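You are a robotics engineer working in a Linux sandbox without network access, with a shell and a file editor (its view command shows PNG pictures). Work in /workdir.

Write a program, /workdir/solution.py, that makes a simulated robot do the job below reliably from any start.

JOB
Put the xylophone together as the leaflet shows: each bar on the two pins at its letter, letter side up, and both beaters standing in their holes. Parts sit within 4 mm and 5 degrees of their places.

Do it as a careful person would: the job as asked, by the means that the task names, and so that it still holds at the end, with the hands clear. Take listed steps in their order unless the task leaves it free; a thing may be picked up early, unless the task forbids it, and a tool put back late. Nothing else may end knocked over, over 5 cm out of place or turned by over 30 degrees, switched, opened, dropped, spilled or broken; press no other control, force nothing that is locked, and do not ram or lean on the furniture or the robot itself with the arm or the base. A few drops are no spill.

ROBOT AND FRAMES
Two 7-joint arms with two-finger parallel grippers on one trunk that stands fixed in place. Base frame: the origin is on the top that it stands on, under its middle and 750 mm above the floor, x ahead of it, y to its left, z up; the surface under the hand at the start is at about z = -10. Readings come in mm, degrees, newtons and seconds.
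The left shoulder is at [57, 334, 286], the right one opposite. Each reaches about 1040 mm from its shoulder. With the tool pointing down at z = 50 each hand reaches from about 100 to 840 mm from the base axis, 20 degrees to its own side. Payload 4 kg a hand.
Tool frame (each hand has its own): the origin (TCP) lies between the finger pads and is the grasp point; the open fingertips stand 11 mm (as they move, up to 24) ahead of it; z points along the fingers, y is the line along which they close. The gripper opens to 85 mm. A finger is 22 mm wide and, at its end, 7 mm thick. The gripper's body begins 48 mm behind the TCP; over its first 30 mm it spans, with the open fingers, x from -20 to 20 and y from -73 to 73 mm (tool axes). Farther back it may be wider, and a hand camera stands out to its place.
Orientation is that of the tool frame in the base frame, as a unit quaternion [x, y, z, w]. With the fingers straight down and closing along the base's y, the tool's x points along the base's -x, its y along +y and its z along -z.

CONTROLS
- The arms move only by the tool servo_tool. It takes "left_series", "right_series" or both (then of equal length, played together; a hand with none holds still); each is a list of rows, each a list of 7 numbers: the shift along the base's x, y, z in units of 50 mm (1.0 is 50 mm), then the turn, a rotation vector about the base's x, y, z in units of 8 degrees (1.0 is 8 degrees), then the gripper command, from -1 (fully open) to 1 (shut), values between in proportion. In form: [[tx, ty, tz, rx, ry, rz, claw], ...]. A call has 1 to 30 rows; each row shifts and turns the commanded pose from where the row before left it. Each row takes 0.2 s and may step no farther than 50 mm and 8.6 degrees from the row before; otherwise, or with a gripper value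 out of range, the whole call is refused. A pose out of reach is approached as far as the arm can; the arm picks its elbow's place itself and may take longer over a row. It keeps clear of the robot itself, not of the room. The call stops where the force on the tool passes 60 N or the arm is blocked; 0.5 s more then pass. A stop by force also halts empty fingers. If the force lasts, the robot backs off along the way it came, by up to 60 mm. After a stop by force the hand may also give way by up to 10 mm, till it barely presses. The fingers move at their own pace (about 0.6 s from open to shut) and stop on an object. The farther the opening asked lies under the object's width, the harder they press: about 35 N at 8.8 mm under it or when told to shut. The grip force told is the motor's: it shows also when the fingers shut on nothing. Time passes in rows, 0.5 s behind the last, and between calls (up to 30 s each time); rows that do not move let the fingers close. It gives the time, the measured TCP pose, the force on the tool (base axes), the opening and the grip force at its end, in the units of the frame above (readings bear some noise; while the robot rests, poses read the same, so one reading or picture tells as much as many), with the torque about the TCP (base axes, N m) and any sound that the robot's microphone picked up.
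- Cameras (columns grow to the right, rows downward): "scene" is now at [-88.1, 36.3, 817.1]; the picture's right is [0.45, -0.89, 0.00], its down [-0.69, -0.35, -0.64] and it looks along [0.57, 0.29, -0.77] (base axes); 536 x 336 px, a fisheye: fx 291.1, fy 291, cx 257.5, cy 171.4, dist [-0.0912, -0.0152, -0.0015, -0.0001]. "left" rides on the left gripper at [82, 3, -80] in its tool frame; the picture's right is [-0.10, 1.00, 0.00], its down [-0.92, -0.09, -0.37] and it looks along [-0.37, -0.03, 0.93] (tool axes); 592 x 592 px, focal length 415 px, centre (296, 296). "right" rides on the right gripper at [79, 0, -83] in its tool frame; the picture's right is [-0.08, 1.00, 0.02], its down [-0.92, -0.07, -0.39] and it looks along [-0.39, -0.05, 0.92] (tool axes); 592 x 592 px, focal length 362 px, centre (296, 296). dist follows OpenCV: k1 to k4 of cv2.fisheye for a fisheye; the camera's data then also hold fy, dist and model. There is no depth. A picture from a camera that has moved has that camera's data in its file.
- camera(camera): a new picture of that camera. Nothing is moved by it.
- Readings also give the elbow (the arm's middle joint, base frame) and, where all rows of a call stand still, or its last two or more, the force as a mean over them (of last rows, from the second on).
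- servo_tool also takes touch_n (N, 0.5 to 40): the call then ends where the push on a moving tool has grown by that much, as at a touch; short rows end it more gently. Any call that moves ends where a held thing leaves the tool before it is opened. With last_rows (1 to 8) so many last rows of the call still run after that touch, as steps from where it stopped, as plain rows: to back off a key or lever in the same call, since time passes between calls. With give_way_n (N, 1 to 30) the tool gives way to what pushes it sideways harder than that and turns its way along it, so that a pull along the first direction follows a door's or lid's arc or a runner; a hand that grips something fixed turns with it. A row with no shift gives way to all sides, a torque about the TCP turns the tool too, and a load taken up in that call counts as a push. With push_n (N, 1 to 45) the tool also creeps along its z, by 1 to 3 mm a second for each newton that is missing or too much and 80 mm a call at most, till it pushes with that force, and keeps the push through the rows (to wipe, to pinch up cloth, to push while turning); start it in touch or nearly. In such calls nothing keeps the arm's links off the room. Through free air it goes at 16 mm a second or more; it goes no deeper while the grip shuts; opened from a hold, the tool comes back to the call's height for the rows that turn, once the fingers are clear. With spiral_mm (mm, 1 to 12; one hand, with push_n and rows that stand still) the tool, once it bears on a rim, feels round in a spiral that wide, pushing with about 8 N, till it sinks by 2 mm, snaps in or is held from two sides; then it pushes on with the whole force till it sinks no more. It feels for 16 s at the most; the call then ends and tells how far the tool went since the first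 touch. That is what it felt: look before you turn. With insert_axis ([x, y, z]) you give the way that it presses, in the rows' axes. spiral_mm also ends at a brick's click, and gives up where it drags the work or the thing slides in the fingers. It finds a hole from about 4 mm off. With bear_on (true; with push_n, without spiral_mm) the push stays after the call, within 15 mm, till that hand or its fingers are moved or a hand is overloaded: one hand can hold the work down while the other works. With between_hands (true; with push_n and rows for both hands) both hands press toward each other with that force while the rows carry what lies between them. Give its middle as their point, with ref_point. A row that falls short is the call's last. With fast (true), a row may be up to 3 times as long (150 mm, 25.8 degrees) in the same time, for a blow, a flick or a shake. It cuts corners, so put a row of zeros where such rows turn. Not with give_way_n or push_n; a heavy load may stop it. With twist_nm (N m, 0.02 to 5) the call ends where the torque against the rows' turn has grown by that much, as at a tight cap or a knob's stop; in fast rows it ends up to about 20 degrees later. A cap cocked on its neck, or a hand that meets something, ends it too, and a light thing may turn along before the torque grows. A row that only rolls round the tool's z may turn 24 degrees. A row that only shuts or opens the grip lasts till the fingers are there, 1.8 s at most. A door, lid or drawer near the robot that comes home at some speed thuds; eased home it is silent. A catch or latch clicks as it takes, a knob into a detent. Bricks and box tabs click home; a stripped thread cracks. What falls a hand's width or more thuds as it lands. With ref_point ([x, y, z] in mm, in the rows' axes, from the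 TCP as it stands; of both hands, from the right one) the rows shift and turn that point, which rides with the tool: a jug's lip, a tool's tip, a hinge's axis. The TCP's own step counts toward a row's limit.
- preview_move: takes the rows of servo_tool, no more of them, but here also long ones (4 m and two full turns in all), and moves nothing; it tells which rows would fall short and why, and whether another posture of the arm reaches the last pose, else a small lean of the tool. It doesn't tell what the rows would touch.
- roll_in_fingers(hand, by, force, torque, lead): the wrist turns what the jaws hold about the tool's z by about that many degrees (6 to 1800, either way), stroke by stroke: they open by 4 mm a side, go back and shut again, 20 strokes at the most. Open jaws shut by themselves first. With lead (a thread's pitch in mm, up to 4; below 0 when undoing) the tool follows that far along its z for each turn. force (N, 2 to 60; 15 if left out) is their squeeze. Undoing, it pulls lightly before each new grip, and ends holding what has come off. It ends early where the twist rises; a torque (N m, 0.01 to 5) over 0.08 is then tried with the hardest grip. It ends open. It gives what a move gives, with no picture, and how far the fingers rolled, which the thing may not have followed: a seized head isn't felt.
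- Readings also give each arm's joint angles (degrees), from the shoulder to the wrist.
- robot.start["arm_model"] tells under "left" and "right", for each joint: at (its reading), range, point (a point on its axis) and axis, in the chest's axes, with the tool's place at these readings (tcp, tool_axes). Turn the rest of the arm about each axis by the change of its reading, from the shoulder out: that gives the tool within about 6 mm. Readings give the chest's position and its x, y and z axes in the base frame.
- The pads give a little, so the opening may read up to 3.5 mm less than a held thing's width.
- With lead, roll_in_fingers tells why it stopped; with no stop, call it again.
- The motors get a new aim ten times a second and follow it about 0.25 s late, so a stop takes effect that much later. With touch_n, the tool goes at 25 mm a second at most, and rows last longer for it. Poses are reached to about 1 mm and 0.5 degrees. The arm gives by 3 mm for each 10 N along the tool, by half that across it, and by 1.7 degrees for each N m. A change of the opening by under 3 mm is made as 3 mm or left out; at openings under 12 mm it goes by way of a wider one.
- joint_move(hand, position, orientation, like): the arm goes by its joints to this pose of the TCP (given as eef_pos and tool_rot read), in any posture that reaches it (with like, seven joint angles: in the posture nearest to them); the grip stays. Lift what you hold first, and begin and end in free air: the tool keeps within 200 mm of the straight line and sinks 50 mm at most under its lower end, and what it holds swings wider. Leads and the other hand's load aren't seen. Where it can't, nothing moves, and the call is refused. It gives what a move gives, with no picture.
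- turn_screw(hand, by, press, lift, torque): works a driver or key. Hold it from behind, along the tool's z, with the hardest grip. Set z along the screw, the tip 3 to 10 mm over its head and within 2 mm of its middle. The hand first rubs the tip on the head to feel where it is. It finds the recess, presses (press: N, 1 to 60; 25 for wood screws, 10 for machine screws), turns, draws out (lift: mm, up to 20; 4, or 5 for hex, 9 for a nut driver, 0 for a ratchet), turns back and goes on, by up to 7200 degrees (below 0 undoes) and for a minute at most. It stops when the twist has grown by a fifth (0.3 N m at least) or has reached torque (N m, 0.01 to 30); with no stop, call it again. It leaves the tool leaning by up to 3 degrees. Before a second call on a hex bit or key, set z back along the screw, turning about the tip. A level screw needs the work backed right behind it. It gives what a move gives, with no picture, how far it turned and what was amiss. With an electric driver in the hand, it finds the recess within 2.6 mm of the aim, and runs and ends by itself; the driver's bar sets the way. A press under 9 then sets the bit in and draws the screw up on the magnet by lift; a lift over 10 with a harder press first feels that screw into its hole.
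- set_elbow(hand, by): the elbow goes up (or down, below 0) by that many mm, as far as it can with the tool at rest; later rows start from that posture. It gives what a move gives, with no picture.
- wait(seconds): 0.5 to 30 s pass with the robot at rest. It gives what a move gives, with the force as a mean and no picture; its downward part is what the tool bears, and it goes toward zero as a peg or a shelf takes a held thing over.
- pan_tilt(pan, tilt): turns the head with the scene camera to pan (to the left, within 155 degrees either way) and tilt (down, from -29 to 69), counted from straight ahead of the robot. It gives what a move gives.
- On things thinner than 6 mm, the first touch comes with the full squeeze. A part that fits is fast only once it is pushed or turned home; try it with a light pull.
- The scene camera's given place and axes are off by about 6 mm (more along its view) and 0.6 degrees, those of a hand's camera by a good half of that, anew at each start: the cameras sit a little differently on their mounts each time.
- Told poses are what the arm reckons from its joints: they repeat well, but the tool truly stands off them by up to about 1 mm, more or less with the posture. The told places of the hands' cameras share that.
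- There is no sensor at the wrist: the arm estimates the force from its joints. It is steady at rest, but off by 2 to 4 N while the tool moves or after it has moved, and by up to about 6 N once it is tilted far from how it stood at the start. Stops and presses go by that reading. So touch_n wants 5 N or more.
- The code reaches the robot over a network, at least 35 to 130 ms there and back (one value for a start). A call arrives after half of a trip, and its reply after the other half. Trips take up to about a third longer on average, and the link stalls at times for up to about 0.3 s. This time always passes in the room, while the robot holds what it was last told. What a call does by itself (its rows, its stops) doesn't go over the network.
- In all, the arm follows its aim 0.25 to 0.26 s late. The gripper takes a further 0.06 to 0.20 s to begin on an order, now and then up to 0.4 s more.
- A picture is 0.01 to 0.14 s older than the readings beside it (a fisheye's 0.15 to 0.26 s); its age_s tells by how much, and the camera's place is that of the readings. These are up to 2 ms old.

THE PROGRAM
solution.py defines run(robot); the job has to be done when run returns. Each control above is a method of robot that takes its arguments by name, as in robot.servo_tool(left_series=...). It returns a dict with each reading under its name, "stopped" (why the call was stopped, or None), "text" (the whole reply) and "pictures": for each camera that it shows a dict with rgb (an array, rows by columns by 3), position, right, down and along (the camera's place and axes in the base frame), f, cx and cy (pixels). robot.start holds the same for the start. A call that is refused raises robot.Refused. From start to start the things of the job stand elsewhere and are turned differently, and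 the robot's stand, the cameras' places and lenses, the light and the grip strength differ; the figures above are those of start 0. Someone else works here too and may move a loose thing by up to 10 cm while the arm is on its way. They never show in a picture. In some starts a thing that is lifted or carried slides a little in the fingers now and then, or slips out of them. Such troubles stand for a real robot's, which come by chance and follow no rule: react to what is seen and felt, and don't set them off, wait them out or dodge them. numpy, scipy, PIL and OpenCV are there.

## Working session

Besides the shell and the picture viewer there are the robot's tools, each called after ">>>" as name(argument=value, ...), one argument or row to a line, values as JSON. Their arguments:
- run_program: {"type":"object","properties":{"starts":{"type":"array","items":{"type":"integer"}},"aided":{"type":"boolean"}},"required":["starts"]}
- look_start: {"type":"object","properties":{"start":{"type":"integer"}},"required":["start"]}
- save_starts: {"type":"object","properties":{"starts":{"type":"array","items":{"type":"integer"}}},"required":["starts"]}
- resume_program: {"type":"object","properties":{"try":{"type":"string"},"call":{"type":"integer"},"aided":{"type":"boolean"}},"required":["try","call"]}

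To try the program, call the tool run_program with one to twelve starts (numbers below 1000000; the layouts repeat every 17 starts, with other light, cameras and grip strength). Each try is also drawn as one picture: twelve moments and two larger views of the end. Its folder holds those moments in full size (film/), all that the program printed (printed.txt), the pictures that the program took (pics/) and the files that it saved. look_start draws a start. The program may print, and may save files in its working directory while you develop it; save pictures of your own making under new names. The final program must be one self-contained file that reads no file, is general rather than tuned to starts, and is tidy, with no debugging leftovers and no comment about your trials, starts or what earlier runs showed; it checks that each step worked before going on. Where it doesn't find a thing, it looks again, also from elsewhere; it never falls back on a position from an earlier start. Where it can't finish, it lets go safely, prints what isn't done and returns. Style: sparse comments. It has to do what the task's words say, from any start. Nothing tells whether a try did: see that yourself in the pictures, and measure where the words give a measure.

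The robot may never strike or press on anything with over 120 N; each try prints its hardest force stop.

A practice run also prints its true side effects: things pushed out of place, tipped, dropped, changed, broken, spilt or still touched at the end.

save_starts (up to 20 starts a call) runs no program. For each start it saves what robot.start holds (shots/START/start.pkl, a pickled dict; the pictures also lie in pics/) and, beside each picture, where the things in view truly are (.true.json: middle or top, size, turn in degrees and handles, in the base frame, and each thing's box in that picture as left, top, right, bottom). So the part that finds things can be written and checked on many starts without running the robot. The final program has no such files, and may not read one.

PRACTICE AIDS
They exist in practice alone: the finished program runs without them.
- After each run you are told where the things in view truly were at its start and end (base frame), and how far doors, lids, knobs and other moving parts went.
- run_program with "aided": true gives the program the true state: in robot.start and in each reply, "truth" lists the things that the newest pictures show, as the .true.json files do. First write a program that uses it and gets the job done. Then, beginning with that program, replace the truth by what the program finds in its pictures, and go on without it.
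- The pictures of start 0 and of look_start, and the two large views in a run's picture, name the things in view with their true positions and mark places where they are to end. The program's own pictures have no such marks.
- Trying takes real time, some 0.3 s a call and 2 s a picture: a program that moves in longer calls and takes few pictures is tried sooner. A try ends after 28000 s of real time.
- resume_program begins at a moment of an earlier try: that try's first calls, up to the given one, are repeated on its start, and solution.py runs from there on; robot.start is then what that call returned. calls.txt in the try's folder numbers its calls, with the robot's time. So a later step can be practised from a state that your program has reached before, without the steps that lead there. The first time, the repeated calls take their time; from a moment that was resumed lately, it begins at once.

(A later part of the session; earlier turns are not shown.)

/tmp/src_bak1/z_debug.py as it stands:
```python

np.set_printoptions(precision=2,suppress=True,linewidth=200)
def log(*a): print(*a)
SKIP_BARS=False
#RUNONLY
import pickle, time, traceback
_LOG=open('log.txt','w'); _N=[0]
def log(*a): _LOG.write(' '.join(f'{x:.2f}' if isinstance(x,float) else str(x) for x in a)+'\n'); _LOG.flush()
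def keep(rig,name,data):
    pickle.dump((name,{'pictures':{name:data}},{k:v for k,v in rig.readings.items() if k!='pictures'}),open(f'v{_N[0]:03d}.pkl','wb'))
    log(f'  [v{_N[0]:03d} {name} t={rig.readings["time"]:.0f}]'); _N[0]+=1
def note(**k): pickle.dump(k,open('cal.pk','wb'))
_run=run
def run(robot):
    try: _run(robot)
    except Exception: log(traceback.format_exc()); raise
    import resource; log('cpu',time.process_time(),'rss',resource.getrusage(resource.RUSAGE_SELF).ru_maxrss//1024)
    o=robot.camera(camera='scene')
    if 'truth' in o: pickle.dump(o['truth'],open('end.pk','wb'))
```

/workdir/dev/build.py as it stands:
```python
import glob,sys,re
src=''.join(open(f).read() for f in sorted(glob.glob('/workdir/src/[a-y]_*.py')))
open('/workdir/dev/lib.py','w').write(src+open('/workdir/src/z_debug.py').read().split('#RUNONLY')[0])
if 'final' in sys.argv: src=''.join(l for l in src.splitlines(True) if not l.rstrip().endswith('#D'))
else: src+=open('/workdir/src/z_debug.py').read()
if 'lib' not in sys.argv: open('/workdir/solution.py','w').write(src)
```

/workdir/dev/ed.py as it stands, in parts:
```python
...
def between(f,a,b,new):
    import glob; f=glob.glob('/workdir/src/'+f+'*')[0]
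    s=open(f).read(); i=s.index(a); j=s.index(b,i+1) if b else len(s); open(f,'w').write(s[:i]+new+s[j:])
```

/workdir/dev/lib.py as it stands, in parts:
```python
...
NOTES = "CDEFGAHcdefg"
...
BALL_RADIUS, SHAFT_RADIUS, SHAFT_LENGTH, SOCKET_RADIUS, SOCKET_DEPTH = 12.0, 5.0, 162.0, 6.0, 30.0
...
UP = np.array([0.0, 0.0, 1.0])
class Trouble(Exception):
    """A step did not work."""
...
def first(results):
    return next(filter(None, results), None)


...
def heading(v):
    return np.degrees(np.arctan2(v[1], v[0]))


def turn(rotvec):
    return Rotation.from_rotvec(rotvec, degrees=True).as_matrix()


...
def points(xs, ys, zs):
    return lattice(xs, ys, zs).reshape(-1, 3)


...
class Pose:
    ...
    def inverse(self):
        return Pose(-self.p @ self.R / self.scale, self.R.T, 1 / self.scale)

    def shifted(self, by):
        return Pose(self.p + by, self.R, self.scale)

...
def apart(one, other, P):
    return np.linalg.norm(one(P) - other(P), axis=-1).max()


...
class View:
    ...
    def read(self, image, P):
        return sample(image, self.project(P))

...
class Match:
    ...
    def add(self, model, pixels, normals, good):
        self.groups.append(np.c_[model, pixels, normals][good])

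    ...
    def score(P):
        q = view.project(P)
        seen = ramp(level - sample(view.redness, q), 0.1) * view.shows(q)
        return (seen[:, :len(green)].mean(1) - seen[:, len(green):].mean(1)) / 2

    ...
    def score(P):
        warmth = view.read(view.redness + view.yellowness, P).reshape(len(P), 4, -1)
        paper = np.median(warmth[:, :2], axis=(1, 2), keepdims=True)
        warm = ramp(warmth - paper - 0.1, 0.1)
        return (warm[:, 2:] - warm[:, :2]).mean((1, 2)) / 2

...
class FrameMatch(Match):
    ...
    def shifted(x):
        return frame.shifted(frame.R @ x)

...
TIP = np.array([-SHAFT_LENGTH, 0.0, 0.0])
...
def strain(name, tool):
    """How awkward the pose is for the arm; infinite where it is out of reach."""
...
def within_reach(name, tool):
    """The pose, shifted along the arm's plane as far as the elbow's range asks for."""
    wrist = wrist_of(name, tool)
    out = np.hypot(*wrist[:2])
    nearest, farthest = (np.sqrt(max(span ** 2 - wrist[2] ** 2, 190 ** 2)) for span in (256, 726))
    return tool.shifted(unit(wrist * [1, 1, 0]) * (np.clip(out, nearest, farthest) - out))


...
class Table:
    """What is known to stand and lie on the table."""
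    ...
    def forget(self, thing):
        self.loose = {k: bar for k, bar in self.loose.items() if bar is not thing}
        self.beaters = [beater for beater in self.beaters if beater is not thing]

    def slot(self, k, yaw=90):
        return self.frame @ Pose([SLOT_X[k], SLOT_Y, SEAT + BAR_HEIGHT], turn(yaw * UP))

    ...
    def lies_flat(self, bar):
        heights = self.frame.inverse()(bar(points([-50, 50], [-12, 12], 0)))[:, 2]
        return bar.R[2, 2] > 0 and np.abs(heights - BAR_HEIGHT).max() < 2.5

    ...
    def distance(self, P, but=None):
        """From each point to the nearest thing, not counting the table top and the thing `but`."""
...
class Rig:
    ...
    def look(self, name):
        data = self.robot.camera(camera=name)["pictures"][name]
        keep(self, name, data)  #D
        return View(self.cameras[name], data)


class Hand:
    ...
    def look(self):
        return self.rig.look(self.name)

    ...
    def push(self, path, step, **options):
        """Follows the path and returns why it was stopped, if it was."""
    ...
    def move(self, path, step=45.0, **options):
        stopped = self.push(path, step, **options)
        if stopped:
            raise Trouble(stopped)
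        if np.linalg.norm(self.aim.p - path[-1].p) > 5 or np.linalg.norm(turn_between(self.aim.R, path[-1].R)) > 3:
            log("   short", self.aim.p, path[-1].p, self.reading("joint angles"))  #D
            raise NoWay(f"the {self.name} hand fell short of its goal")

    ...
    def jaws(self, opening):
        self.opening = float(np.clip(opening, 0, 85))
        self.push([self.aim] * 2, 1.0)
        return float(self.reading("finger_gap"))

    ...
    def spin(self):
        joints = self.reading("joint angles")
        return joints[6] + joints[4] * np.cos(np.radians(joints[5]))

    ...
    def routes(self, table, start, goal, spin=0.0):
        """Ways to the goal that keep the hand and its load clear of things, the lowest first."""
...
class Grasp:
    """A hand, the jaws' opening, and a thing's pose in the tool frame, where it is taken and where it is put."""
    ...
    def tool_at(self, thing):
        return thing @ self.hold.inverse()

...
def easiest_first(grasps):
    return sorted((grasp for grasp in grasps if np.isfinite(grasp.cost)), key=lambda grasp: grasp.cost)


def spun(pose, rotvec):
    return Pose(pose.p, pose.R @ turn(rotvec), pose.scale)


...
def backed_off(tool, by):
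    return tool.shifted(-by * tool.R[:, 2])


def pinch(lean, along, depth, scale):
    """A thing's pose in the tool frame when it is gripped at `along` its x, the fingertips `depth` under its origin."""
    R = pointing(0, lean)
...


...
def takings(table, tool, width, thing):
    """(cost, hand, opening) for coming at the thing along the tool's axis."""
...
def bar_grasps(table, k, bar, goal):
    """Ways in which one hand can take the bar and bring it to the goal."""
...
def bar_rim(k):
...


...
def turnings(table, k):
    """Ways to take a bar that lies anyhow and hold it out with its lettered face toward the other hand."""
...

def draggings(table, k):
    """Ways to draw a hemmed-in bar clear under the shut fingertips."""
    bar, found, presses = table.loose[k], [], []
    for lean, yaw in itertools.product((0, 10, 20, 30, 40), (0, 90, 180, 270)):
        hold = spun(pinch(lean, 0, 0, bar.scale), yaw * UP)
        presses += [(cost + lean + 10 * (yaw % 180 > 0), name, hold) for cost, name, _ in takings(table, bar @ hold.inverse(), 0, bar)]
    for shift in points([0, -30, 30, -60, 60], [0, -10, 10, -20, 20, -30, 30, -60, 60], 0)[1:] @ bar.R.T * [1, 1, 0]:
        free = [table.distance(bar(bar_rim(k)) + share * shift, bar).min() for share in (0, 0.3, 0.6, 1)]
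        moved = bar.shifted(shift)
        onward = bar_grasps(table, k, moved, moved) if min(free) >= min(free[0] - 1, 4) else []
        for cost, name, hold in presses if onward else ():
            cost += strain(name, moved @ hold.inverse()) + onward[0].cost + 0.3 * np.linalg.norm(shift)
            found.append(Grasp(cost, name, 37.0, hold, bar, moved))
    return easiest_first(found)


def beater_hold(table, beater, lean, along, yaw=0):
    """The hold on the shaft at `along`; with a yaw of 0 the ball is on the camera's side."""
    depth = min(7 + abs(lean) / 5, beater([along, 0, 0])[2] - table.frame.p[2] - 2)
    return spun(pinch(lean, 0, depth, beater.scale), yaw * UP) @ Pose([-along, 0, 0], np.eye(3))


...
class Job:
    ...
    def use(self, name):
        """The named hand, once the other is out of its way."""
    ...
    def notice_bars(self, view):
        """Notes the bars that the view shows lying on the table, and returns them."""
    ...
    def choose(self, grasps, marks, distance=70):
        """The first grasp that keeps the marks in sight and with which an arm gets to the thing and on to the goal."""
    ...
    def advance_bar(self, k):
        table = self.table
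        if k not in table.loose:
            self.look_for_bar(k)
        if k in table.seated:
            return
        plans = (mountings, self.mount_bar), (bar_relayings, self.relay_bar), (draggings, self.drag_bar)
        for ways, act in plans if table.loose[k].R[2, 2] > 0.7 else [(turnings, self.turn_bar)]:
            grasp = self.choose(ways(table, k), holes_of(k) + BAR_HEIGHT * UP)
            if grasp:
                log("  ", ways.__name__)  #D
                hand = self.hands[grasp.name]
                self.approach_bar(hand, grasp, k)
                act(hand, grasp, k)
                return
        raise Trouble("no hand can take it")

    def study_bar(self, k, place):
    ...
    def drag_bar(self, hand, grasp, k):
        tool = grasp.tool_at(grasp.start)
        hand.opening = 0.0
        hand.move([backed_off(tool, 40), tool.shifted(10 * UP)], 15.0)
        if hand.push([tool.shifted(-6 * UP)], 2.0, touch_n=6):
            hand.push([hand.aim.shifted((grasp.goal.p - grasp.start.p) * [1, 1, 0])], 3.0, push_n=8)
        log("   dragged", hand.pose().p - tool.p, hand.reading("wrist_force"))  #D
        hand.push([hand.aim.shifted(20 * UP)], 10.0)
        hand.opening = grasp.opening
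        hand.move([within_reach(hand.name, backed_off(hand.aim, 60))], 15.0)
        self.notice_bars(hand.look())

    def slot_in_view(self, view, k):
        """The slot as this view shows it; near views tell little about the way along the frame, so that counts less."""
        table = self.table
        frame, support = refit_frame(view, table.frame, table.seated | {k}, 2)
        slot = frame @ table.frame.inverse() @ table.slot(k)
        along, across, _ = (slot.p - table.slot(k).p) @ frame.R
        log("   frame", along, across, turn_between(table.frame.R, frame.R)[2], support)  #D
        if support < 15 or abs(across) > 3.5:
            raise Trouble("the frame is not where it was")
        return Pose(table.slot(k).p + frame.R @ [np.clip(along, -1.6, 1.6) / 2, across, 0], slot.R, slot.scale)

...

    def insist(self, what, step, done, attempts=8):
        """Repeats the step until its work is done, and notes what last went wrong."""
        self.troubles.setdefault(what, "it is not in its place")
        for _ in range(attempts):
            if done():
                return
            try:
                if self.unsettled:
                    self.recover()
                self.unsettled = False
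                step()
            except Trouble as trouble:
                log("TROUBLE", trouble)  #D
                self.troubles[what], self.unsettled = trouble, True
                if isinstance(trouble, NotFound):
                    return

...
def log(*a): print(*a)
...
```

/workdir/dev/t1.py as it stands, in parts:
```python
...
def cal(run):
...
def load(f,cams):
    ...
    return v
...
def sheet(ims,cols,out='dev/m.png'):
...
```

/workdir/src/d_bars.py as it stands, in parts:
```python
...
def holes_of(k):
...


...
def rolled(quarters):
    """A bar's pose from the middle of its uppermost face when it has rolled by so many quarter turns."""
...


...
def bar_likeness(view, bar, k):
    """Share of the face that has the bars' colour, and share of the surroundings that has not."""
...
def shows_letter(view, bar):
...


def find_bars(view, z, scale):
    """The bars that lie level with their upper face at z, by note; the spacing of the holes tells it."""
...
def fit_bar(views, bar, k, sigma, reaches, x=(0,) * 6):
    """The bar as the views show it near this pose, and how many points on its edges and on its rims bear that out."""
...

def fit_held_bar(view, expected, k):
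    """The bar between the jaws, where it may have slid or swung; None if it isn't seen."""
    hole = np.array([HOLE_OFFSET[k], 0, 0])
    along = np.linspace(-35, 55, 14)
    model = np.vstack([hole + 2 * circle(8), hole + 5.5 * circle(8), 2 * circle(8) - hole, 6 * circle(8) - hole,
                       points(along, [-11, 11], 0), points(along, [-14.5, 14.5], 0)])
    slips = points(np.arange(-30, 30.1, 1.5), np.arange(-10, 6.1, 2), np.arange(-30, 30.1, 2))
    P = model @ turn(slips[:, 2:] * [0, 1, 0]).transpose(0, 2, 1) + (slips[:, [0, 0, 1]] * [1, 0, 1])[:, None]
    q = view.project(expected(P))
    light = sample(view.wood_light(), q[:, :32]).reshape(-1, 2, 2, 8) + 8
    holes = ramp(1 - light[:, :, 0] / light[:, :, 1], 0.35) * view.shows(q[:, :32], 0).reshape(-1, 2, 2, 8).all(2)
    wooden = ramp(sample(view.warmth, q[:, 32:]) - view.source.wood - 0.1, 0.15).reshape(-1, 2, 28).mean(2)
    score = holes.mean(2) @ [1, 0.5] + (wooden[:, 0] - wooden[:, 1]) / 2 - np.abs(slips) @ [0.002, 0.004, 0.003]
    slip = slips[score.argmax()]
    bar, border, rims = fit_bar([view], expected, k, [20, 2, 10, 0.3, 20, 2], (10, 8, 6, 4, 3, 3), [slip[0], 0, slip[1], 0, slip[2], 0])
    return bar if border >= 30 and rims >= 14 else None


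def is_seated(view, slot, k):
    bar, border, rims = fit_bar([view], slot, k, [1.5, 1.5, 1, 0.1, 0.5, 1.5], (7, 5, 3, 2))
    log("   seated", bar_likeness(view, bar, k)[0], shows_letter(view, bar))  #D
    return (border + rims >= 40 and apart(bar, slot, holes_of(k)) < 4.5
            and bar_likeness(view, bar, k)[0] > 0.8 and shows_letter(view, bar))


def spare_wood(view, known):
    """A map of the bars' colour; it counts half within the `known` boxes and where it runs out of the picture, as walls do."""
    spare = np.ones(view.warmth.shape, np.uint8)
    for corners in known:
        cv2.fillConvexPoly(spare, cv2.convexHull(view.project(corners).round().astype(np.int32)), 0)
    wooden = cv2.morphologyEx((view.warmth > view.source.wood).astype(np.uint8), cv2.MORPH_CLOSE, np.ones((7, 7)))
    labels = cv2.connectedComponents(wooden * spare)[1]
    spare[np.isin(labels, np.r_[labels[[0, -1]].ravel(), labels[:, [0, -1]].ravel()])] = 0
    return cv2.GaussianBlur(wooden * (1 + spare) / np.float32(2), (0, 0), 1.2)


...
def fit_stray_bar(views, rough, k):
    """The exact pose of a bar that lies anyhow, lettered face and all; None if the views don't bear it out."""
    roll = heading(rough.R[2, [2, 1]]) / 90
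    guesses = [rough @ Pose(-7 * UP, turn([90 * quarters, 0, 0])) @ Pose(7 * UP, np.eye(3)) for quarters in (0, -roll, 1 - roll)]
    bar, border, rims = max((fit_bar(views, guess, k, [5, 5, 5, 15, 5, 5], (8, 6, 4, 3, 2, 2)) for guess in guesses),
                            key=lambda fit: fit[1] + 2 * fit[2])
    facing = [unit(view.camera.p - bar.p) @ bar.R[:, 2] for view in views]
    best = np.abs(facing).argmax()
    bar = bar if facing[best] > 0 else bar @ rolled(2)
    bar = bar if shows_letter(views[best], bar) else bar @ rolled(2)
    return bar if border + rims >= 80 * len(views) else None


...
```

```bash
cd /workdir && python3 dev/ev.py 021 | cut -c1-150; cat dev/t1.py; cat dev/t24.py
```

```text
021_start5 t=1650]  BAD E 260 frame moved 0.9 bars<=2.2 beaters [(1.8, 0), (1.7, 1)] nudges 2
   BAR C v025 STRAY (([194.45, 140.45, 19.14]), ([172.63, 0.17, 1.14]))
   BAR E v045 STRAY (([ 256.18, -576.93, 8.23]), ([ 168.43, 0.47, -179.74]))
   BAR E v045 TROUBLE no hand can take it
   BAR E v047 TROUBLE no hand can take it
   BAR G v074 STRAY (([549.66, 108.44, 5.72]), ([160.37, 0.02, -1.08]))
   BAR H v084 draggings
   BAR H v096 STRAY (([ 313.91, -551.83, 7.71]), ([162.69, 0.11, -0.81]))
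   BAR d v117 STRAY (([235.32, 392.63, 14.58]), ([16.99, -6.52, 6.88]))
   BAR e v123 TROUBLE it does not lie as it seemed to
   BAR f v140 STRAY (([175.78, 135.04, 6.07]), ([ 8.58, -0.32, 1.68]))
   BAR E v171 TROUBLE it does not lie as it seemed to
   BAR E v176 handover 23.8 [-1.9 1. -0.5] [-1. -1.4 2.6]
   BAR E v181 TROUBLE the frame is not where it was
   BAR E v190 STRAY (([481.31, 131.46, 5.75]), ([ 0.27, -0.15, -0.72]))
   BAR E v193 TROUBLE the frame is not where it was
021_start6 t=1437]  frame moved 0.6 bars<=1.8 beaters [(1.0, 0), (0.3, 1)] nudges 2
   BAR C v025 STRAY (([ 205.37, -537.34, 5.46]), ([165.73, 0.19, 0.05]))
   BAR C v027 TROUBLE it is not between the jaws
   BAR C v035 STRAY (([ 205.45, -537.27, 5.31]), ([-14.26, -0.2 , -0.36]))
   BAR C v037 TROUBLE it is not between the jaws
   BAR E v066 STRAY (([282.27, 189.18, 5.96]), ([160.93, 0.03, -1.71]))
   BAR G v078 TROUBLE it is not where it was seen
   BAR G v086 STRAY (([221.14, 270.47, 6.13]), ([165.39, 0.14, -1.26]))
   BAR G v096 STRAY (([206.66, 186.21, 5.63]), ([168.14, 0.09, -0.09]))
   BAR H v117 STRAY (([ 335.42, -623.48, 6.1 ]), ([175.54, 0.11, 0.75]))
   BAR c v124 !! 695.10 stopped in row 4 (right hand): the held thing left the tool; the commanded pose is now the
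   BAR c v124 TROUBLE stopped in row 4 (right hand): the held thing left the tool; the commanded pose is now the m
   BAR c v132 STRAY (([274.26, 305.1 , 6.07]), ([-171.88, -0.05, -2.08]))
   BAR d v147 STRAY (([493.08, 165.96, 10.41]), ([-94.5 , 0.04, -90.18]))
   BAR d v150 handover 25.2 [-0.3 5.4 2.6] [ 1.4 -1.8 -4.6]
   BAR f v165 !! 970.10 stopped in row 4 (left hand): the held thing left the tool; the commanded pose is now the 
   BAR f v165 TROUBLE stopped in row 4 (left hand): the held thing left the tool; the commanded pose is now the me
   BAR f v173 STRAY (([413.58, 191.73, 5.74]), ([76.84, 0.16, -1.53]))
   BAR f v183 STRAY (([352.57, 169.79, 6. ]), ([-103.4 , -0.29, 178.88]))
   BAR f v186 handover 25.2 [-1. -0.3 3.8] [-0.5 1.2 -1.2]
   BEATER 2 v207 beater_relayings 1
021_start7 t=1428]  frame moved 0.6 bars<=1.7 beaters [(1.0, 0), (1.2, 0)] nudges 3
   BAR C v017 !! 116.60 stopped in row 5 (left hand): the held thing left the tool; the commanded pose is now the 
   BAR C v025 STRAY (([238.97, 558.38, 7.18]), ([-162.32, 0.39, 1.83]))
   BAR E v046 STRAY (([ 242.83, -144.14, 12.79]), ([-168.01, 0.17, 90.59]))
   BAR E v049 handover 24.0 [ 1.5 -2.4 2.1] [ 0.7 -1.5 0.1]
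   BAR G v072 STRAY (([ 275.04, -277.32, 6.74]), ([-177.3 , 0.11, 0.7 ]))
   BAR H v092 STRAY (([332.05, 414.7 , 6.91]), ([ 160.95, 0.25, -179.94]))
   BAR H v095 handover 24.0 [-1.3 -1. 0.1] [ 2.4 1.8 -3.7]
   BAR d v117 STRAY (([ 180.11, -383.3 , 6.6 ]), ([ 177.27, -0.07, -178.73]))
   BAR d v117 TROUBLE no hand can take it
   BAR d v119 TROUBLE no hand can take it
   BAR e v133 !! 808.30 stopped in row 4 (left hand): the held thing left the tool; the commanded pose is now the 
   BAR e v133 TROUBLE stopped in row 4 (left hand): the held thing left the tool; the commanded pose is now the me
   BAR e v141 STRAY (([544.21, 374.92, 6.19]), ([-88.99, 0.47, 0.14]))
   BAR e v143 !! 857.50 stopped in row 5 (left hand): the held thing left the tool; the commanded pose is now the 
   BAR e v143 TROUBLE stopped in row 5 (left hand): the held thing left the tool; the commanded pose is now the me
   BAR e v151 STRAY (([571.77, 368.73, 6.36]), ([-88.39, 0.61, 0.4 ]))
   BAR f v157 TROUBLE it is not between the jaws
   BAR f v165 STRAY (([167.04, 636.76, 6.72]), ([ 8.81, -0.36, -2.23]))
   BAR f v175 STRAY (([235.42, 656.07, 12.92]), ([165.51, -0.06, 90.42]))
   BAR f v178 handover 24.4 [ 0.8 -1.2 3.7] [ 1.1 1.6 -3.4]
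   BAR g v186 TROUBLE it does not lie as it seemed to
   BEATER 2 v206 !! 1264.90 stopped in row 2 (right hand): it sank and bears again, or is held from two sides; the co
   BEATER 2 v206 spiral [-3.71 -4.92 -0.91] [ 0.1 -2. -0.2]
   BAR d v217 handover 24.0 [ 2.9 5.1 -2.6] [-2. -3.1 -1.6]
import sys,pickle,glob,time,os; sys.path.insert(0,'dev')
import lib
from lib import *
from layouts import things
def cal(run):
    cams={n:Camera(n) for n in ('scene','left','right')}
    if os.path.exists(run+'/cal2.pk'):
        p,R,sc,M=pickle.load(open(run+'/cal2.pk','rb'))
        for n in M: cams[n].mount=M[n]
        return Pose(p,R,sc),cams,None
    d=pickle.load(open(run+'/cal.pk','rb'))
    for n,c in d['cams'].items(): cams[n].__dict__.update(c)
    return Pose(*d['frame']),cams,Pose(*d['leaflet'])
def load(f,cams):
    c,o,l=pickle.load(open(f,'rb')); v=View(cams[c],o['pictures'][c]); v.readings=l
    if c!='scene': v.tool=Pose(l[c+'_eef_pos'],Rotation.from_quat(l[c+'_tool_rot']).as_matrix())
    return v
def overlay(v,matches,poses,box,k):
    x0,y0,x1,y1=[int(a) for a in box]; x0=max(x0,0); y0=max(y0,0)
    im=cv2.resize(v.rgb[y0:y1,x0:x1,::-1].astype(np.uint8),None,fx=k,fy=k,interpolation=cv2.INTER_CUBIC)
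    for m,p in zip(matches,poses):
        for g in m.groups:
            for a,b in zip(g[:,3:5],v.project(p(g[:,:3]))):
                cv2.circle(im,tuple(np.round((a-[x0,y0]+.5)*k-.5).astype(int)),1,(255,0,0),-1); cv2.circle(im,tuple(np.round((b-[x0,y0]+.5)*k-.5).astype(int)),1,(0,255,0),-1)
    return im
def sheet(ims,cols,out='dev/m.png'):
    H=max(i.shape[0] for i in ims);W=max(i.shape[1] for i in ims)
    ims=[cv2.copyMakeBorder(i,0,H-i.shape[0],0,W-i.shape[1],0) for i in ims]
    while len(ims)%cols: ims.append(ims[0]*0)
    cv2.imwrite(out,np.vstack([np.hstack(ims[i:i+cols]) for i in range(0,len(ims),cols)]))
import sys; sys.path.insert(0,'dev')
from t1 import *
import lib_old,re
M=[]; lib.log=lib_old.log=lambda *a:M.append(a); D=[]
for run in sys.argv[1:]:
    F,cams,Lf=cal(run); L=open(run+'/log.txt').read().splitlines(); k=None
    for i,l in enumerate(L):
        if l.startswith('BAR'): k=NOTES.index(l[4])
        if l.startswith('BEATER'): k=None
        if l.startswith('   grasp'):
            m=re.search(r'hold \[(.*?)\] (\S+)',l); p=np.array(m[1].split(),float); lean=float(m[2])
        if l.startswith('  [v'): v=l[3:7]
        if k is not None and (l.startswith('   error') or 'not seen in the jaws' in l):
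            V=load(f'{run}/{v}.pkl',cams); E=V.tool@Pose(p,pointing(0,lean).T,F.scale); M.clear()
            a=lib_old.fit_held_bar(V,E,k); b=fit_held_bar(V,E,k)
            d=(a.inverse()(b(holes_of(k)))-holes_of(k)) if a and b else None
            if d is not None: D.append([*d.ravel(),*M[0][2],*M[1][2]])
            if d is None or np.abs(d[:,:2]).max()>.5: print(run,v,d is not None and d.ravel(),M[0][1:],M[1][1:])
D=np.array(D); print(len(D),D.mean(0),D.std(0),D.min(0)[-4:])
```

```bash
cd /workdir && grep -n -A28 "v117" runs/021_start7/log.txt | cut -c1-170 | head -60; echo; grep -n -B12 -A4 "v217" runs/021_start7/log.txt | cut -c1-170; echo; grep -n -A14 "v045" runs/021_start5/log.txt | cut -c1-170; grep -n -B8 -A3 "v181" runs/021_start5/log.txt | cut -c1-170
```

```text
360:  [v117 right t=760]
361-   stray [  0.14  -4.03  11.82 177.4    0.    66.74] 0.95
362-   bar fit [-1.92 -0.74 -0.06  1.38 -0.1  -0.07] [193   0]
363-   bar fit [-1.56  1.71 -4.97  1.27 -0.07 -0.14] [417 184]
364-   bar fit [ -2.59   4.73   1.11 -20.    -0.26   0.18] [199  18]
365-   STRAY (array([ 180.11, -383.3 ,    6.6 ]), array([ 177.27,   -0.07, -178.73]))
366-   unwind right [116.    6.4 130.6 142.9  -0.1  42.5  73.1]
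367-   preview 20 short: row 10 (row 10: joint 6 at its end (1 is at the shoulder); short by 38.0 mm and 20.0 degrees; another
368-   preview 20 short: row 10 (row 10: joint 6 at its end (1 is at the shoulder); short by 38.0 mm and 20.0 degrees; another
369-   preview 20 short: row 10 (row 10: joint 6 at its end (1 is at the shoulder); short by 34.0 mm and 17.0 degrees; another
370-   preview 20 short: row 10 (row 10: joint 6 at its end (1 is at the shoulder); short by 33.0 mm and 17.0 degrees; another
371-TROUBLE no hand can take it
372-  [v118 scene t=773]
373-  [v119 right t=773]
374-   preview 20 short: row 10 (row 10: joint 6 at its end (1 is at the shoulder); short by 38.0 mm and 20.0 degrees; another
375-   preview 20 short: row 10 (row 10: joint 6 at its end (1 is at the shoulder); short by 38.0 mm and 20.0 degrees; another
376-   preview 20 short: row 10 (row 10: joint 6 at its end (1 is at the shoulder); short by 33.0 mm and 17.0 degrees; another
377-   preview 20 short: row 10 (row 10: joint 6 at its end (1 is at the shoulder); short by 33.0 mm and 17.0 degrees; another
378-TROUBLE no hand can take it
379-  [v120 scene t=776]
380-  [v121 right t=776]
381-   preview 20 short: row 10 (row 10: joint 6 at its end (1 is at the shoulder); short by 38.0 mm and 20.0 degrees; another
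382-   preview 20 short: row 10 (row 10: joint 6 at its end (1 is at the shoulder); short by 38.0 mm and 20.0 degrees; another
383-   preview 20 short: row 10 (row 10: joint 6 at its end (1 is at the shoulder); short by 41.0 mm and 20.0 degrees; another
384-   preview 20 short: row 10 (row 10: joint 6 at its end (1 is at the shoulder); short by 41.0 mm and 20.0 degrees; another
385-TROUBLE no hand can take it
386-  [v122 scene t=778]
387-  [v123 right t=778]
388-   preview 20 short: row 10 (row 10: joint 6 at its end (1 is at the shoulder); short by 38.0 mm and 20.0 degrees; another

803-BAR A
804-BAR H
805-BAR c
806-BAR d
807-   grasp right cost 30.95 hold [-24.11  -0.    19.76] 0.00 open 36.06 goal [351.    29.17 270.  ] [-0.5   0.87 -0.  ]
808-   turnings
809-  [v215 right t=1346]
810-   bar fit [-0.54 -1.41 -0.69 -0.03 -0.01  0.09] [140  64]
811-  [v216 right t=1349]
812-   bar fit [ 0.2  -0.2  -0.07 -0.04 -0.22 -0.02] [109  64]
813-   gap -0.06 [ 1.3 -0.7  4. ] [  15.3   44.2   37.9  141.   -27.5   35.1 -135.3]
814-   elbow [  19.5   39.    43.7  140.6  -22.1   40.9 -138.5] [   0.2   33.3   16.2  139.9   -2.    37.  -165.3]
815:  [v217 right t=1362]
816-   bar fit [ 0.57 -0.73  0.04  0.   -0.31 -0.08] [58 60]
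817-   handover 24.0 [ 2.9  5.1 -2.6] [-2.  -3.1 -1.6]
818-  [v218 scene t=1373]
819-  [v219 left t=1400]

125:  [v045 right t=304]
126-   stray [ -4.79   5.87  10.44 167.32   0.    89.94] 0.66
127-   bar fit [-3.29 -2.06 -1.89 -1.15  1.17 -0.1 ] [220  55]
128-   bar fit [-3.36 -2.09 -1.46  0.26  0.47  1.11] [328 178]
129-   bar fit [-3.27 -2.11 -1.89 -1.28  1.16 -0.09] [217  54]
130-   STRAY (array([ 256.18, -576.93,    8.23]), array([ 168.43,    0.47, -179.74]))
131-TROUBLE no hand can take it
132-  [v046 scene t=304]
133-  [v047 right t=304]
134-TROUBLE no hand can take it
135-  [v048 scene t=307]
136-  [v049 right t=307]
137-TROUBLE no hand can take it
138-  [v050 scene t=310]
139-  [v051 right t=310]
554-   grasp left cost 15.98 hold [12.33 -0.   17.17] -10.00 open 35.70 goal [257.98   5.43  52.35] [ 0.17  0.01 -0.98]
555-   mountings
556-  [v179 left t=1146]
557-   sees E(0.2,moved 0.6)
558-  [v180 left t=1149]
559-   bar fit [ 0.03  0.07  0.29 -0.02  0.23  0.02] [117  60]
560-   gap 0.10 [-0.7  0.4  1.9] [ 49.7  41.4  29.3 115.5 -39.2  22.7   7.5]
561-   elbow [ 52.8  38.2  33.8 114.8 -35.5  27.4   4.4] [ 38.1  35.   12.3 114.2  -5.7  22.8 -23.5]
562:  [v181 left t=1159]
563-   bar fit [ 0.12  0.02  0.12 -0.01  0.09 -0.06] [46 61]
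564-   frame -0.23 -0.51 0.02 7
565-TROUBLE the frame is not where it was
```

```bash
cd /workdir && cat > /tmp/e.py <<'EOF'
import sys; sys.path.insert(0,'dev'); from ed import *
between('d_','def is_seated','def spare_wood','''def fit_seated_bar(view, slot, k):
    bar, border, rims = fit_bar([view], slot, k, [1.5, 1.5, 1, 0.1, 0.5, 1.5], (7, 5, 3, 2))
    return bar if border + rims >= 40 and apart(bar, slot, holes_of(k)) < 4.5 else None


def is_seated(view, slot, k):
    bar = fit_seated_bar(view, slot, k)
    log("   seated", bar and (bar_likeness(view, bar, k)[0], shows_letter(view, bar)))  #D
    return bar and bar_likeness(view, bar, k)[0] > 0.8 and shows_letter(view, bar)


''')
sub('d_','''    slip = slips[score.argmax()]
    bar, border, rims = fit_bar([view], expected, k, [20, 2, 10, 0.3, 20, 2], (10, 8, 6, 4, 3, 3), [slip[0], 0, slip[1], 0, slip[2], 0])
''','''    bar, border, rims = max((fit_bar([view], expected, k, [20, 2, 10, 0.3, 20, 2], (10, 8, 6, 4, 3, 3), [x, 0, z, 0, swing, 0])
                             for x, z, swing in (slips[score.argmax()], 0 * UP)), key=backing)
''')
sub('d_','''def fit_held_bar(view''','''def backing(fit):
    _, border, rims = fit
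    return border + 2 * rims


def fit_held_bar(view''')
sub('d_','''for guess in guesses),
                            key=lambda fit: fit[1] + 2 * fit[2])''','''for guess in guesses), key=backing)''')
EOF
python3 /tmp/e.py && python3 dev/build.py lib && cat > dev/t26.py <<'EOF'
import sys; sys.path.insert(0,'dev')
from t1 import *
import re
M=[]; lib.log=lambda *a:M.append(a)
for run in sys.argv[1:]:
    F,cams,Lf=cal(run); L=open(run+'/log.txt').read().splitlines(); k=None; tb=Table(F,Lf); out=[]
    for i,l in enumerate(L):
        if l.startswith('BAR'): k=NOTES.index(l[4])
        if l.startswith('BEATER'): k=None
        if l.startswith('  [v'): v=l[3:7]
        if k and l.startswith('   frame'):
            V=load(f'{run}/{v}.pkl',cams); M.clear()
            b=fit_seated_bar(V,tb.slot(k-1),k-1)
            bad=[bool(fit_seated_bar(V,tb.slot(k-1).shifted(F.R@s),k-1)) for s in ([8,0,0],[0,12,0],[0,40,0],[-34,0,0])]
            out.append(f'{NOTES[k]}:{l.split()[-1]}/{M[0][2]}{"" if b else "X"}{"".join(str(int(x)) for x in bad)}')
    print(run,' '.join(out))
EOF
python3 dev/t26.py runs/021_start5 runs/021_start6
```

```text
runs/021_start5 D:74/[69 21]0100 D:57/[83 26]0110 F:122/[ 0 11]X0001 F:106/[ 0 10]X0001 G:122/[54 23]0100 G:115/[94 21]0110 A:112/[97 36]0111 A:99/[99 19]0111 H:111/[103  38]0111 H:87/[109  30]0111 H:92/[107  30]0111 c:104/[109  41]0111 c:104/[108  16]0111 d:112/[94 29]0111 d:106/[100  19]0111 e:111/[64 38]0111 e:100/[45 21]0101 f:65/[96 23]0111 f:62/[90 15]0111 g:45/[114  46]0111 g:37/[107  30]0111 E:7/[53 15]0111 E:9/[90 26]0111 E:13/[54 21]0101 E:2/[101  19]0111 E:14/[56 16]0101 E:8/[79 23]0111
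runs/021_start6 D:84/[46 22]0110 D:74/[82 18]0110 E:66/[85 21]0111 E:56/[78 17]0111 E:56/[80 18]0111 F:61/[40 18]0101 F:75/[42 15]0101 G:86/[48 16]0111 G:67/[71 20]0111 G:68/[74 22]0111 A:87/[75 25]0111 A:72/[83 23]0111 H:105/[77 23]0111 H:83/[73 20]0111 c:94/[81 22]0111 c:80/[73 21]0111 d:90/[66 24]0111 d:77/[75 22]0111 e:64/[53 31]0101 e:53/[51 25]0001 e:55/[67 27]0111 f:24/[56 28]0011 f:23/[70 26]0111 g:33/[56 26]0111 g:30/[45 26]0101
```

```bash
cd /workdir && grep -n -B8 -A3 "v027" runs/021_start6/log.txt | cut -c1-170; cat > /tmp/t.py <<'EOF'
import sys; sys.path.insert(0,'dev')
from t1 import *
run='runs/021_start6'; F,cams,Lf=cal(run)
for a,b in (('026','027'),('036','037')):
    V0=load(f'{run}/v{a}.pkl',cams); V=load(f'{run}/v{b}.pkl',cams)
    bar=find_bars(V0,F(14*UP)[2],F.scale)[0]
    for yaw in (0,180):
        B=spun(bar,yaw*UP); print(yaw,(V.tool.inverse()@B).R[:,0]); print(bool(fit_held_bar(V,B,0)))
EOF
python3 /tmp/t.py
```

```text
89-   bar fit [-4.66  3.55 -1.49 17.58  0.11 -0.22] [140  16]
90-   bar fit [-4.2  -2.01 -4.23  0.05  0.18  0.08] [359 164]
91-   bar fit [-4.64  3.53 -1.43 17.46  0.11 -0.21] [141  18]
92-   STRAY (array([ 205.37, -537.34,    5.46]), array([165.73,   0.19,   0.05]))
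93-   grasp right cost 36.14 hold [-25.    -0.    12.36] 0.00 open 30.26 goal [ 296.95 -320.42   55.13] [ 0. -0. -1.]
94-   mountings
95-  [v026 right t=151]
96-   sees C(0.3,moved 0.2) e(0.3,moved 0.5)
97:  [v027 right t=154]
98-   bar fit [ 11.91  -0.01  -4.48   0.   -23.22   0.09] [13 40]
99-TROUBLE it is not between the jaws
100-  [v028 scene t=156]
0 [1. 0. 0.]
   bar fit [ 11.91  -0.01  -4.48   0.   -23.22   0.09] [13 40]
   bar fit [-0.13 -0.02  0.64  0.01 -0.17 -0.01] [98 32]
True
180 [-1. -0. -0.]
   bar fit [-11.91   0.01  -4.48  -0.    23.22   0.09] [13 40]
   bar fit [ 0.13  0.02  0.64 -0.01  0.17 -0.01] [98 32]
True
0 [1. 0. 0.]
   bar fit [ 11.47  -0.09  -5.75  -0.   -22.72  -0.16] [10 37]
   bar fit [ 0.28 -0.31  0.55  0.01 -0.22  0.07] [94 31]
True
180 [-1. -0. -0.]
   bar fit [-12.33   0.05  -4.51   0.    23.11  -0.14] [13 41]
   bar fit [-0.28  0.31  0.55 -0.01  0.22  0.07] [94 31]
True
```

```bash
cd /workdir && grep -h -B1 "   seated" runs/01[5-9]*/log.txt runs/02*/log.txt | grep "bar fit" | sed 's/.*\] \[//; s/\]//' | awk '{print $2, $1}' | sort -n | head -12 | tr '\n' ';'; echo; grep -h "   frame " runs/01[5-9]*/log.txt runs/02*/log.txt | awk '{print $NF}' | sort -n | head -30 | tr '\n' ' '
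```

```text
28 130;31 130;31 134;32 132;34 117;34 80;36 127;36 133;37 127;40 123;42 121;42 125;
2 7 8 9 11 13 14 15 17 17 23 24 25 25 28 29 29 30 30 31 32 32 33 33 33 33 33 34 35 36 
```

```bash
cd /workdir && cat > /tmp/e.py <<'EOF'
import sys; sys.path.insert(0,'dev'); from ed import *
sub('d_','return bar if border + rims >= 40 and apart(bar, slot, holes_of(k)) < 4.5 else None','return bar if border >= 25 and rims >= 12 and apart(bar, slot, holes_of(k)) < 4.5 else None')
sub('i_','''        if support < 15 or abs(across) > 3.5:
''','''        if support < 15 and any(fit_seated_bar(view, table.slot(j), j) for j in {k - 1, k + 1} & table.seated):
            return table.slot(k)
        if support < 15 or abs(across) > 3.5:
''')
between('h_','def draggings','def beater_hold','''def draggings(table, k):
    """Ways to draw a hemmed-in bar clear under the shut fingertips."""
    bar, later, found, presses = table.loose[k], copy.copy(table), [], []
    quarters = round(heading(bar.R[2, [2, 1]]) / 90)
    for lean, yaw in itertools.product((0, 10, 20, 30, 40), (0, 90, 180, 270)):
        hold = spun(pinch(lean, 0, 0, bar.scale), yaw * UP) @ rolled(quarters)
        presses += [(cost + lean + 10 * (yaw % 180 > 0), name, hold) for cost, name, _ in takings(table, bar @ hold.inverse(), 0, bar)]
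    for shift in points([0, -30, 30, -60, 60], [0, -10, 10, -20, 20, -30, 30, -60, 60], 0)[1:] @ turn(-heading(bar.R[:, 0]) * UP):
        free = [table.distance(bar(bar_rim(k)) + share * shift, bar).min() for share in (0, 0.3, 0.6, 1)]
        if min(free) >= min(free[0] - 1, 4):
            moved = bar.shifted(shift)
            later.loose = {**table.loose, k: moved}
            onward = turnings(later, k) if quarters else bar_grasps(later, k, moved, moved)
            for cost, name, hold in presses if onward else ():
                cost += strain(name, moved @ hold.inverse()) + onward[0].cost + 0.3 * np.linalg.norm(shift)
                found.append(Grasp(cost, name, 37.0, hold, bar, moved))
    return easiest_first(found)


''')
sub('i_','''        plans = (mountings, self.mount_bar), (bar_relayings, self.relay_bar), (draggings, self.drag_bar)
        for ways, act in plans if table.loose[k].R[2, 2] > 0.7 else [(turnings, self.turn_bar)]:
''','''        face_up = table.loose[k].R[2, 2] > 0.7
        plans = [(mountings, self.mount_bar), (bar_relayings, self.relay_bar)] if face_up else [(turnings, self.turn_bar)]
        for ways, act in plans + [(draggings, self.drag_bar)]:
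''')
sub('i_','''                act(hand, grasp, k)
                return
        raise''','''                act(hand, grasp, k)
                return
        self.use(None)
        raise''')
sub('i_','''        hand.move([within_reach(hand.name, backed_off(hand.aim, 60))], 15.0)
        self.notice_bars(hand.look())
''','''        hand.move([within_reach(hand.name, backed_off(hand.aim, 60))], 15.0)
        self.table.forget(grasp.start)
        self.mishap = grasp.goal.p
        if self.table.lies_flat(grasp.start):
            self.notice_bars(hand.look())
''')
sub('i_','attempts=8','attempts=12')
sub('z_','DROPS=2','DROPS=0')
EOF
python3 /tmp/e.py && python3 dev/build.py && python3 dev/t26.py runs/021_start5 | cut -c1-900; grep -n -A22 "BEATER 2" runs/021_start7/log.txt | cut -c1-160 | head -50
```

```text
runs/021_start5 D:74/[69 21]0000 D:57/[83 26]0000 F:122/[ 0 11]X0001 F:106/[ 0 10]X0001 G:122/[54 23]0000 G:115/[94 21]0000 A:112/[97 36]0001 A:99/[99 19]0001 H:111/[103  38]0011 H:87/[109  30]0001 H:92/[107  30]0001 c:104/[109  41]0001 c:104/[108  16]0011 d:112/[94 29]0001 d:106/[100  19]0001 e:111/[64 38]0001 e:100/[45 21]0001 f:65/[96 23]0011 f:62/[90 15]0001 g:45/[114  46]0000 g:37/[107  30]0001 E:7/[53 15]0001 E:9/[90 26]0001 E:13/[54 21]0001 E:2/[101  19]0001 E:14/[56 16]0001 E:8/[79 23]0001
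623:BEATER 2
624-  [v201 right t=1212]
625-   elbow [-24.5  23.9 -56.7 117.9  25.5  51.6   7.2] [-11.7  18.1 -37.9 118.4  14.8  48.3  18.8]
626-  [v202 right t=1216]
627-   beater fit [ 0.33  0.54  0.85  0.    3.95 -1.41] [38 77 15]
628-   beaters [array([ 428.26, -264.29,   21.89])]
629-   rest 0.73 [ 406.76 -310.92   -0.25] 60.07
630-   beater fit [ 0.14 -1.17 -3.94  0.    1.26 -0.3 ] [40 75 12]
631-   beater fit [ 1.1  -1.33  2.75 -0.    0.38  0.61] [17  4  0]
632-   beater fit [ 1.5  -0.96  2.55 -0.    0.13  0.34] [16  0  0]
633-   beater fit [ 0.89 -0.81  2.49 -0.   -0.13 -0.25] [18  3  0]
634-   beater fit [ 0.13 -0.34  0.44 -0.    3.73  1.07] [35 77 15]
635-   beaters [array([ 429.45, -265.25,   21.21])]
636-   rest 0.78 [ 408.04 -310.92   -0.25] 59.99
637-   studied [ 428.89 -264.76   19.52] 95.21
638-   elbow [-20.5  30.8 -32.4  98.1  19.1  56.9  34.8] [-13.8  28.7 -22.   98.5  12.7  55.5  40.6]
639-   grasp right cost 84.68 hold [46.2 -0.  17. ] 0.00 open 22.00 goal [401.94 -94.6  177.22] [-0.13  0.99  0.  ]
640-   beater_grasps 1
641-  [v203 right t=1221]
642-   beater fit [ 0.21  0.16  0.4  -0.   -0.08  0.07] [40 77 13]
643-  [v204 right t=1224]
644-   beater fit [ 0.46  0.34  0.81  0.   -0.68 -0.02] [38 79 13]
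645-   gap -0.02 [ 0.5 -1.4  0.4] [  4.5  39.7 -15.4 111.6  22.6  35.9  17.8]
--
844:BEATER 2
845-  [v225 left t=1428]
846-   inspected set()
847-BEATER UP 0
848-BEATER UP 1
849-cpu 45.06 rss 484
```

```bash
cd /workdir && awk 'NR>=646 && NR<=790' runs/021_start7/log.txt | grep -v "beater fit" | cut -c1-160 | head -30; awk 'NR>=646 && NR<=790' runs/021_start7/log.txt | grep "beater fit" | (head -6; echo; tail -5); grep -h -B1 "beater_grasps" runs/01[2-9]*/log.txt runs/02*/log.txt | grep "grasp " | awk '{print $4,$6,$7,$8,$9,$10,$11}' | sort -n | cut -c1-50 | tr '\n' ';'; python3 - <<'EOF'
import sys; sys.path.insert(0,'dev')
from t1 import *
F,cams,L=cal('runs/021_start7')
sheet([load(f'runs/021_start7/v{n}.pkl',cams).rgb[...,::-1].astype(np.uint8) for n in (205,206)],2)
EOF
```

```text
   elbow [-65.7  84.3 -55.8 141.3 -28.3  30.6 146.9] [-54.2  71.1 -37.8 141.6 -49.8  46.  175.3]
  [v205 right t=1235]
   elbow [-54.2  71.1 -37.8 141.6 -49.8  46.  175.3] [-54.3  71.2 -37.9 141.6 -49.7  45.9 175.3]
   elbow [-47.1  74.  -52.  114.3 -42.4  52.  145.5] [-20.5  57.5 -10.5 115.2 -66.7  84.6 169.4]
  [v206 right t=1243]
   socket [0. 0. 0.] [0]
   down [ 0.09 -0.62 30.09] [-2.8 -1.7  1.6]
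   !! 1264.90 stopped in row 2 (right hand): it sank and bears again, or is held from two sides; the commanded pose is now the measured one []
   spiral [-3.71 -4.92 -0.91] [ 0.1 -2.  -0.2]
   elbow [-32.6  69.9 -17.  108.1 -54.7  78.5 170.5] [-28.5  68.7 -11.3 108.2 -57.6  82.9 173.5]
  [v207 right t=1278]
   ball [-11.43  -8.88   0.03]
  [v208 right t=1281]
  [v209 right t=1284]
   inspected set()
BEATER UP 0
  [v210 right t=1286]
   ball [10.3  -3.73  0.05]
  [v211 right t=1300]
   ball [ 0.73 10.64  0.05]
  [v212 right t=1319]
   ball [-0.62 -0.38  0.03]
   beater fit [-1.75  0.51  1.26 -0.   -0.54  0.05] [40 67  3]
   beater fit [-1.64  0.51 -1.71  0.    3.3   0.04] [40 67  5]
   beater fit [-2.07  0.5   4.15 -0.   -2.74  0.1 ] [40 62  0]
   beater fit [3.99 0.5  1.17 0.   0.93 0.09] [40 62  0]
   beater fit [-7.51  0.5   1.25 -0.   -0.65  0.04] [40 67  5]
   beater fit [ 4.09  0.51 -1.78  0.    3.33  0.04] [40 67  5]

12.82 [57.67 0. -0.98] 20.00 open 22.00;12.83 [57.68 0. -0.98] 20.00 open 22.00;12.93 [57.2 0. -4.52] 20.00 open 22.00;12.94 [57.29 0. -4.56] 20.00 open 22.00;13.18 [64.7 0. -6.39] 20.00 open 22.00;13.37 [63.34 0. -6.76] 20.00 open 22.00;14.25 [63.81 0. -6.93] 20.00 open 22.00;14.25 [63.86 0. -6.94] 20.00 open 22.00;14.25 [63.91 0. -6.96] 20.00 open 22.00;14.26 [63.79 0. -6.92] 20.00 open 22.00;14.80 [64.37 0. -7.13] 20.00 open 22.00;14.83 [64.37 0. -7.13] 20.00 open 22.00;14.85 [64.42 0. -7.15] 20.00 open 22.00;14.97 [64.37 0. -7.13] 20.00 open 22.00;15.00 [64.37 0. -7.13] 20.00 open 22.00;15.02 [64.37 0. -7.13] 20.00 open 22.00;15.04 [64.37 0. -7.13] 20.00 open 22.00;15.04 [64.37 0. -7.13] 20.00 open 22.00;15.05 [64.37 0. -7.13] 20.00 open 22.00;15.30 [60.19 0. -5.61] 20.00 open 22.00;15.63 [64.73 0. -6.13] 20.00 open 22.00;15.81 [64.87 0. -5.75] 20.00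 open 22.00;15.92 [64.77 0. -6.02] 20.00 open 22.00;15.95 [64.8 0. -5.96] 20.00 open 22.00;15.98 [64.81 0. -5.91] 20.00 open 22.00;16.05 [64.88 0. -5.74] 20.00 open 22.00;16.26 [64.83 0. -5.87] 20.00 open 22.00;17.59 [73. 0. -8.68] 20.00 open 22.00;18.21 [57.29 0. -4.56] 20.00 open 22.00;18.25 [57.2 0. -4.52] 20.00 open 22.00;18.32 [57.68 0. -0.98] 20.00 open 22.00;18.96 [61.11 0. -3.17] 20.00 open 22.00;19.03 [42.92 -0. 0.68] 20.00 open 22.00;19.19 [42.46 -0. 0.84] 20.00 open 22.00;19.60 [64.18 0. -6.06] 20.00 open 22.00;19.61 [64.25 0. -5.72] 20.00 open 22.00;19.65 [63.91 0. -6.96] 20.00 open 22.00;21.42 [57.24 0. -4.54] 20.00 open 22.00;21.87 [56.48 0. -4.26] 20.00 open 22.00;21.93 [56.48 0. -4.26] 20.00 open 22.00;22.08 [64.43 0. -5.15] 20.00 open 22.00;22.33 [51.16 -0. 0.97] 20.00 open 22.00;22.69 [63.34 0. -6.76] 20.00 open 22.00;22.73 [50.8 0. -0.19] 20.00 open 22.00;22.97 [51.7 -0. 3.91] 20.00 open 22.00;23.27 [60.22 0. -5.62] 20.00 open 22.00;24.21 [35.92 -0. 5.78] 20.00 open 22.00;26.70 [73.05 0. -8.71] 20.00 open 22.00;29.09 [ 67.46 0. -16.88] 30.00 open;84.68 [46.2 -0. 17. ] 0.00 open;
```

View /workdir/dev/m.png

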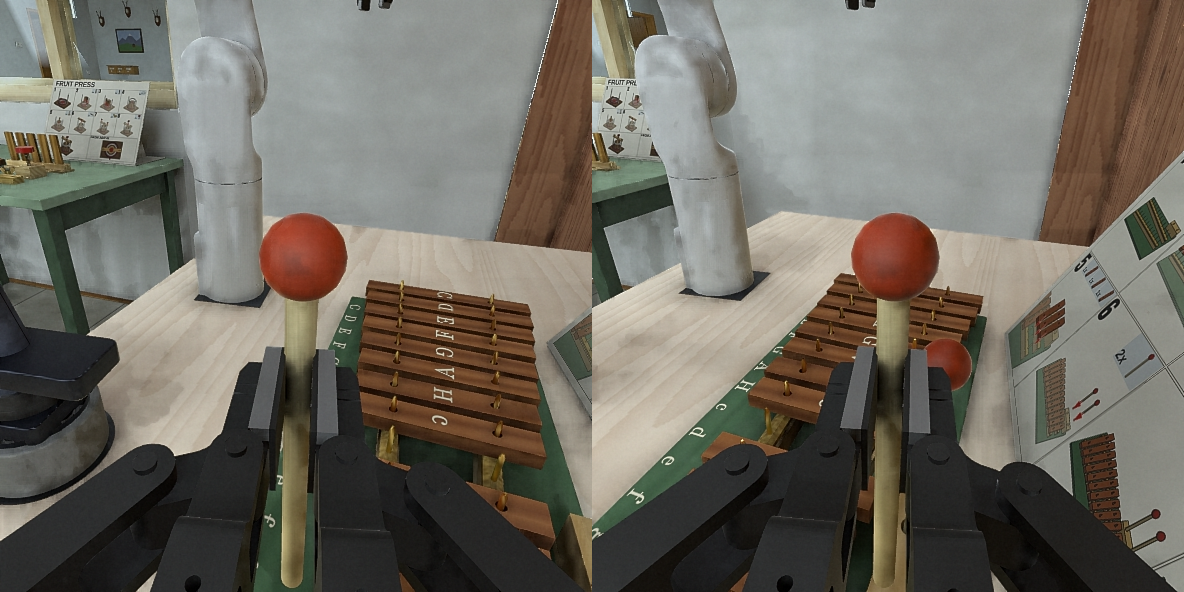

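```bash
cd /workdir && cat > /tmp/e.py <<'EOF'
import sys; sys.path.insert(0,'dev'); from ed import *
between('i_','        for ways, act, distance in ((beater_grasps','            if grasp:','''        crown = [BALL_RADIUS, 0, 0]
        for ways, act, marks, distance in ((beater_grasps, self.stand_beater, [crown, TIP], 0),
                                           (beater_relayings, self.relay_beater, [crown], 70),
                                           (beater_grasps, self.stand_beater, [crown], 0)):
            grasp = self.choose(ways(table, beater, socket), marks, distance)
''')
open('src/z_debug.py','a').write('''
BDROPS=1
if BDROPS:
    _rng2=np.random.default_rng(BDROPS); _bd=set(); _takeb=Job.take_beater
    def take_beater(self,hand,grasp):
        _takeb(self,hand,grasp); k=len(self.table.standing)
        if k in _bd: return
        _bd.add(k); path=first(hand.routes(self.table,hand.aim,grasp.tool_at(grasp.goal).shifted(72*UP),hand.spin()))
        n=min(int(_rng2.integers(2,7)+int(abs(hand.aim.p[1]))%3),len(path)); hand.push(path[:n],25.); log('   dropping at',hand.aim.p,hand.aim.R[:,2])
        hand.jaws(40); hand.jaws(0)
        raise Trouble('TEST DROP')
    Job.take_beater=take_beater
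''')
EOF
python3 /tmp/e.py && python3 dev/build.py; grep -l "held thing left" runs/*/log.txt | while read f; do awk '/^BAR|^BEATER/{c=$0} /!!.*held thing left/{printf "%s; ", c}' $f; done
```

```text
BAR d; BAR D; BAR D; BAR e; BEATER 1; BEATER 1; BAR f; BAR H; BAR c; BAR f; BAR C; BAR e; BAR e; 
```

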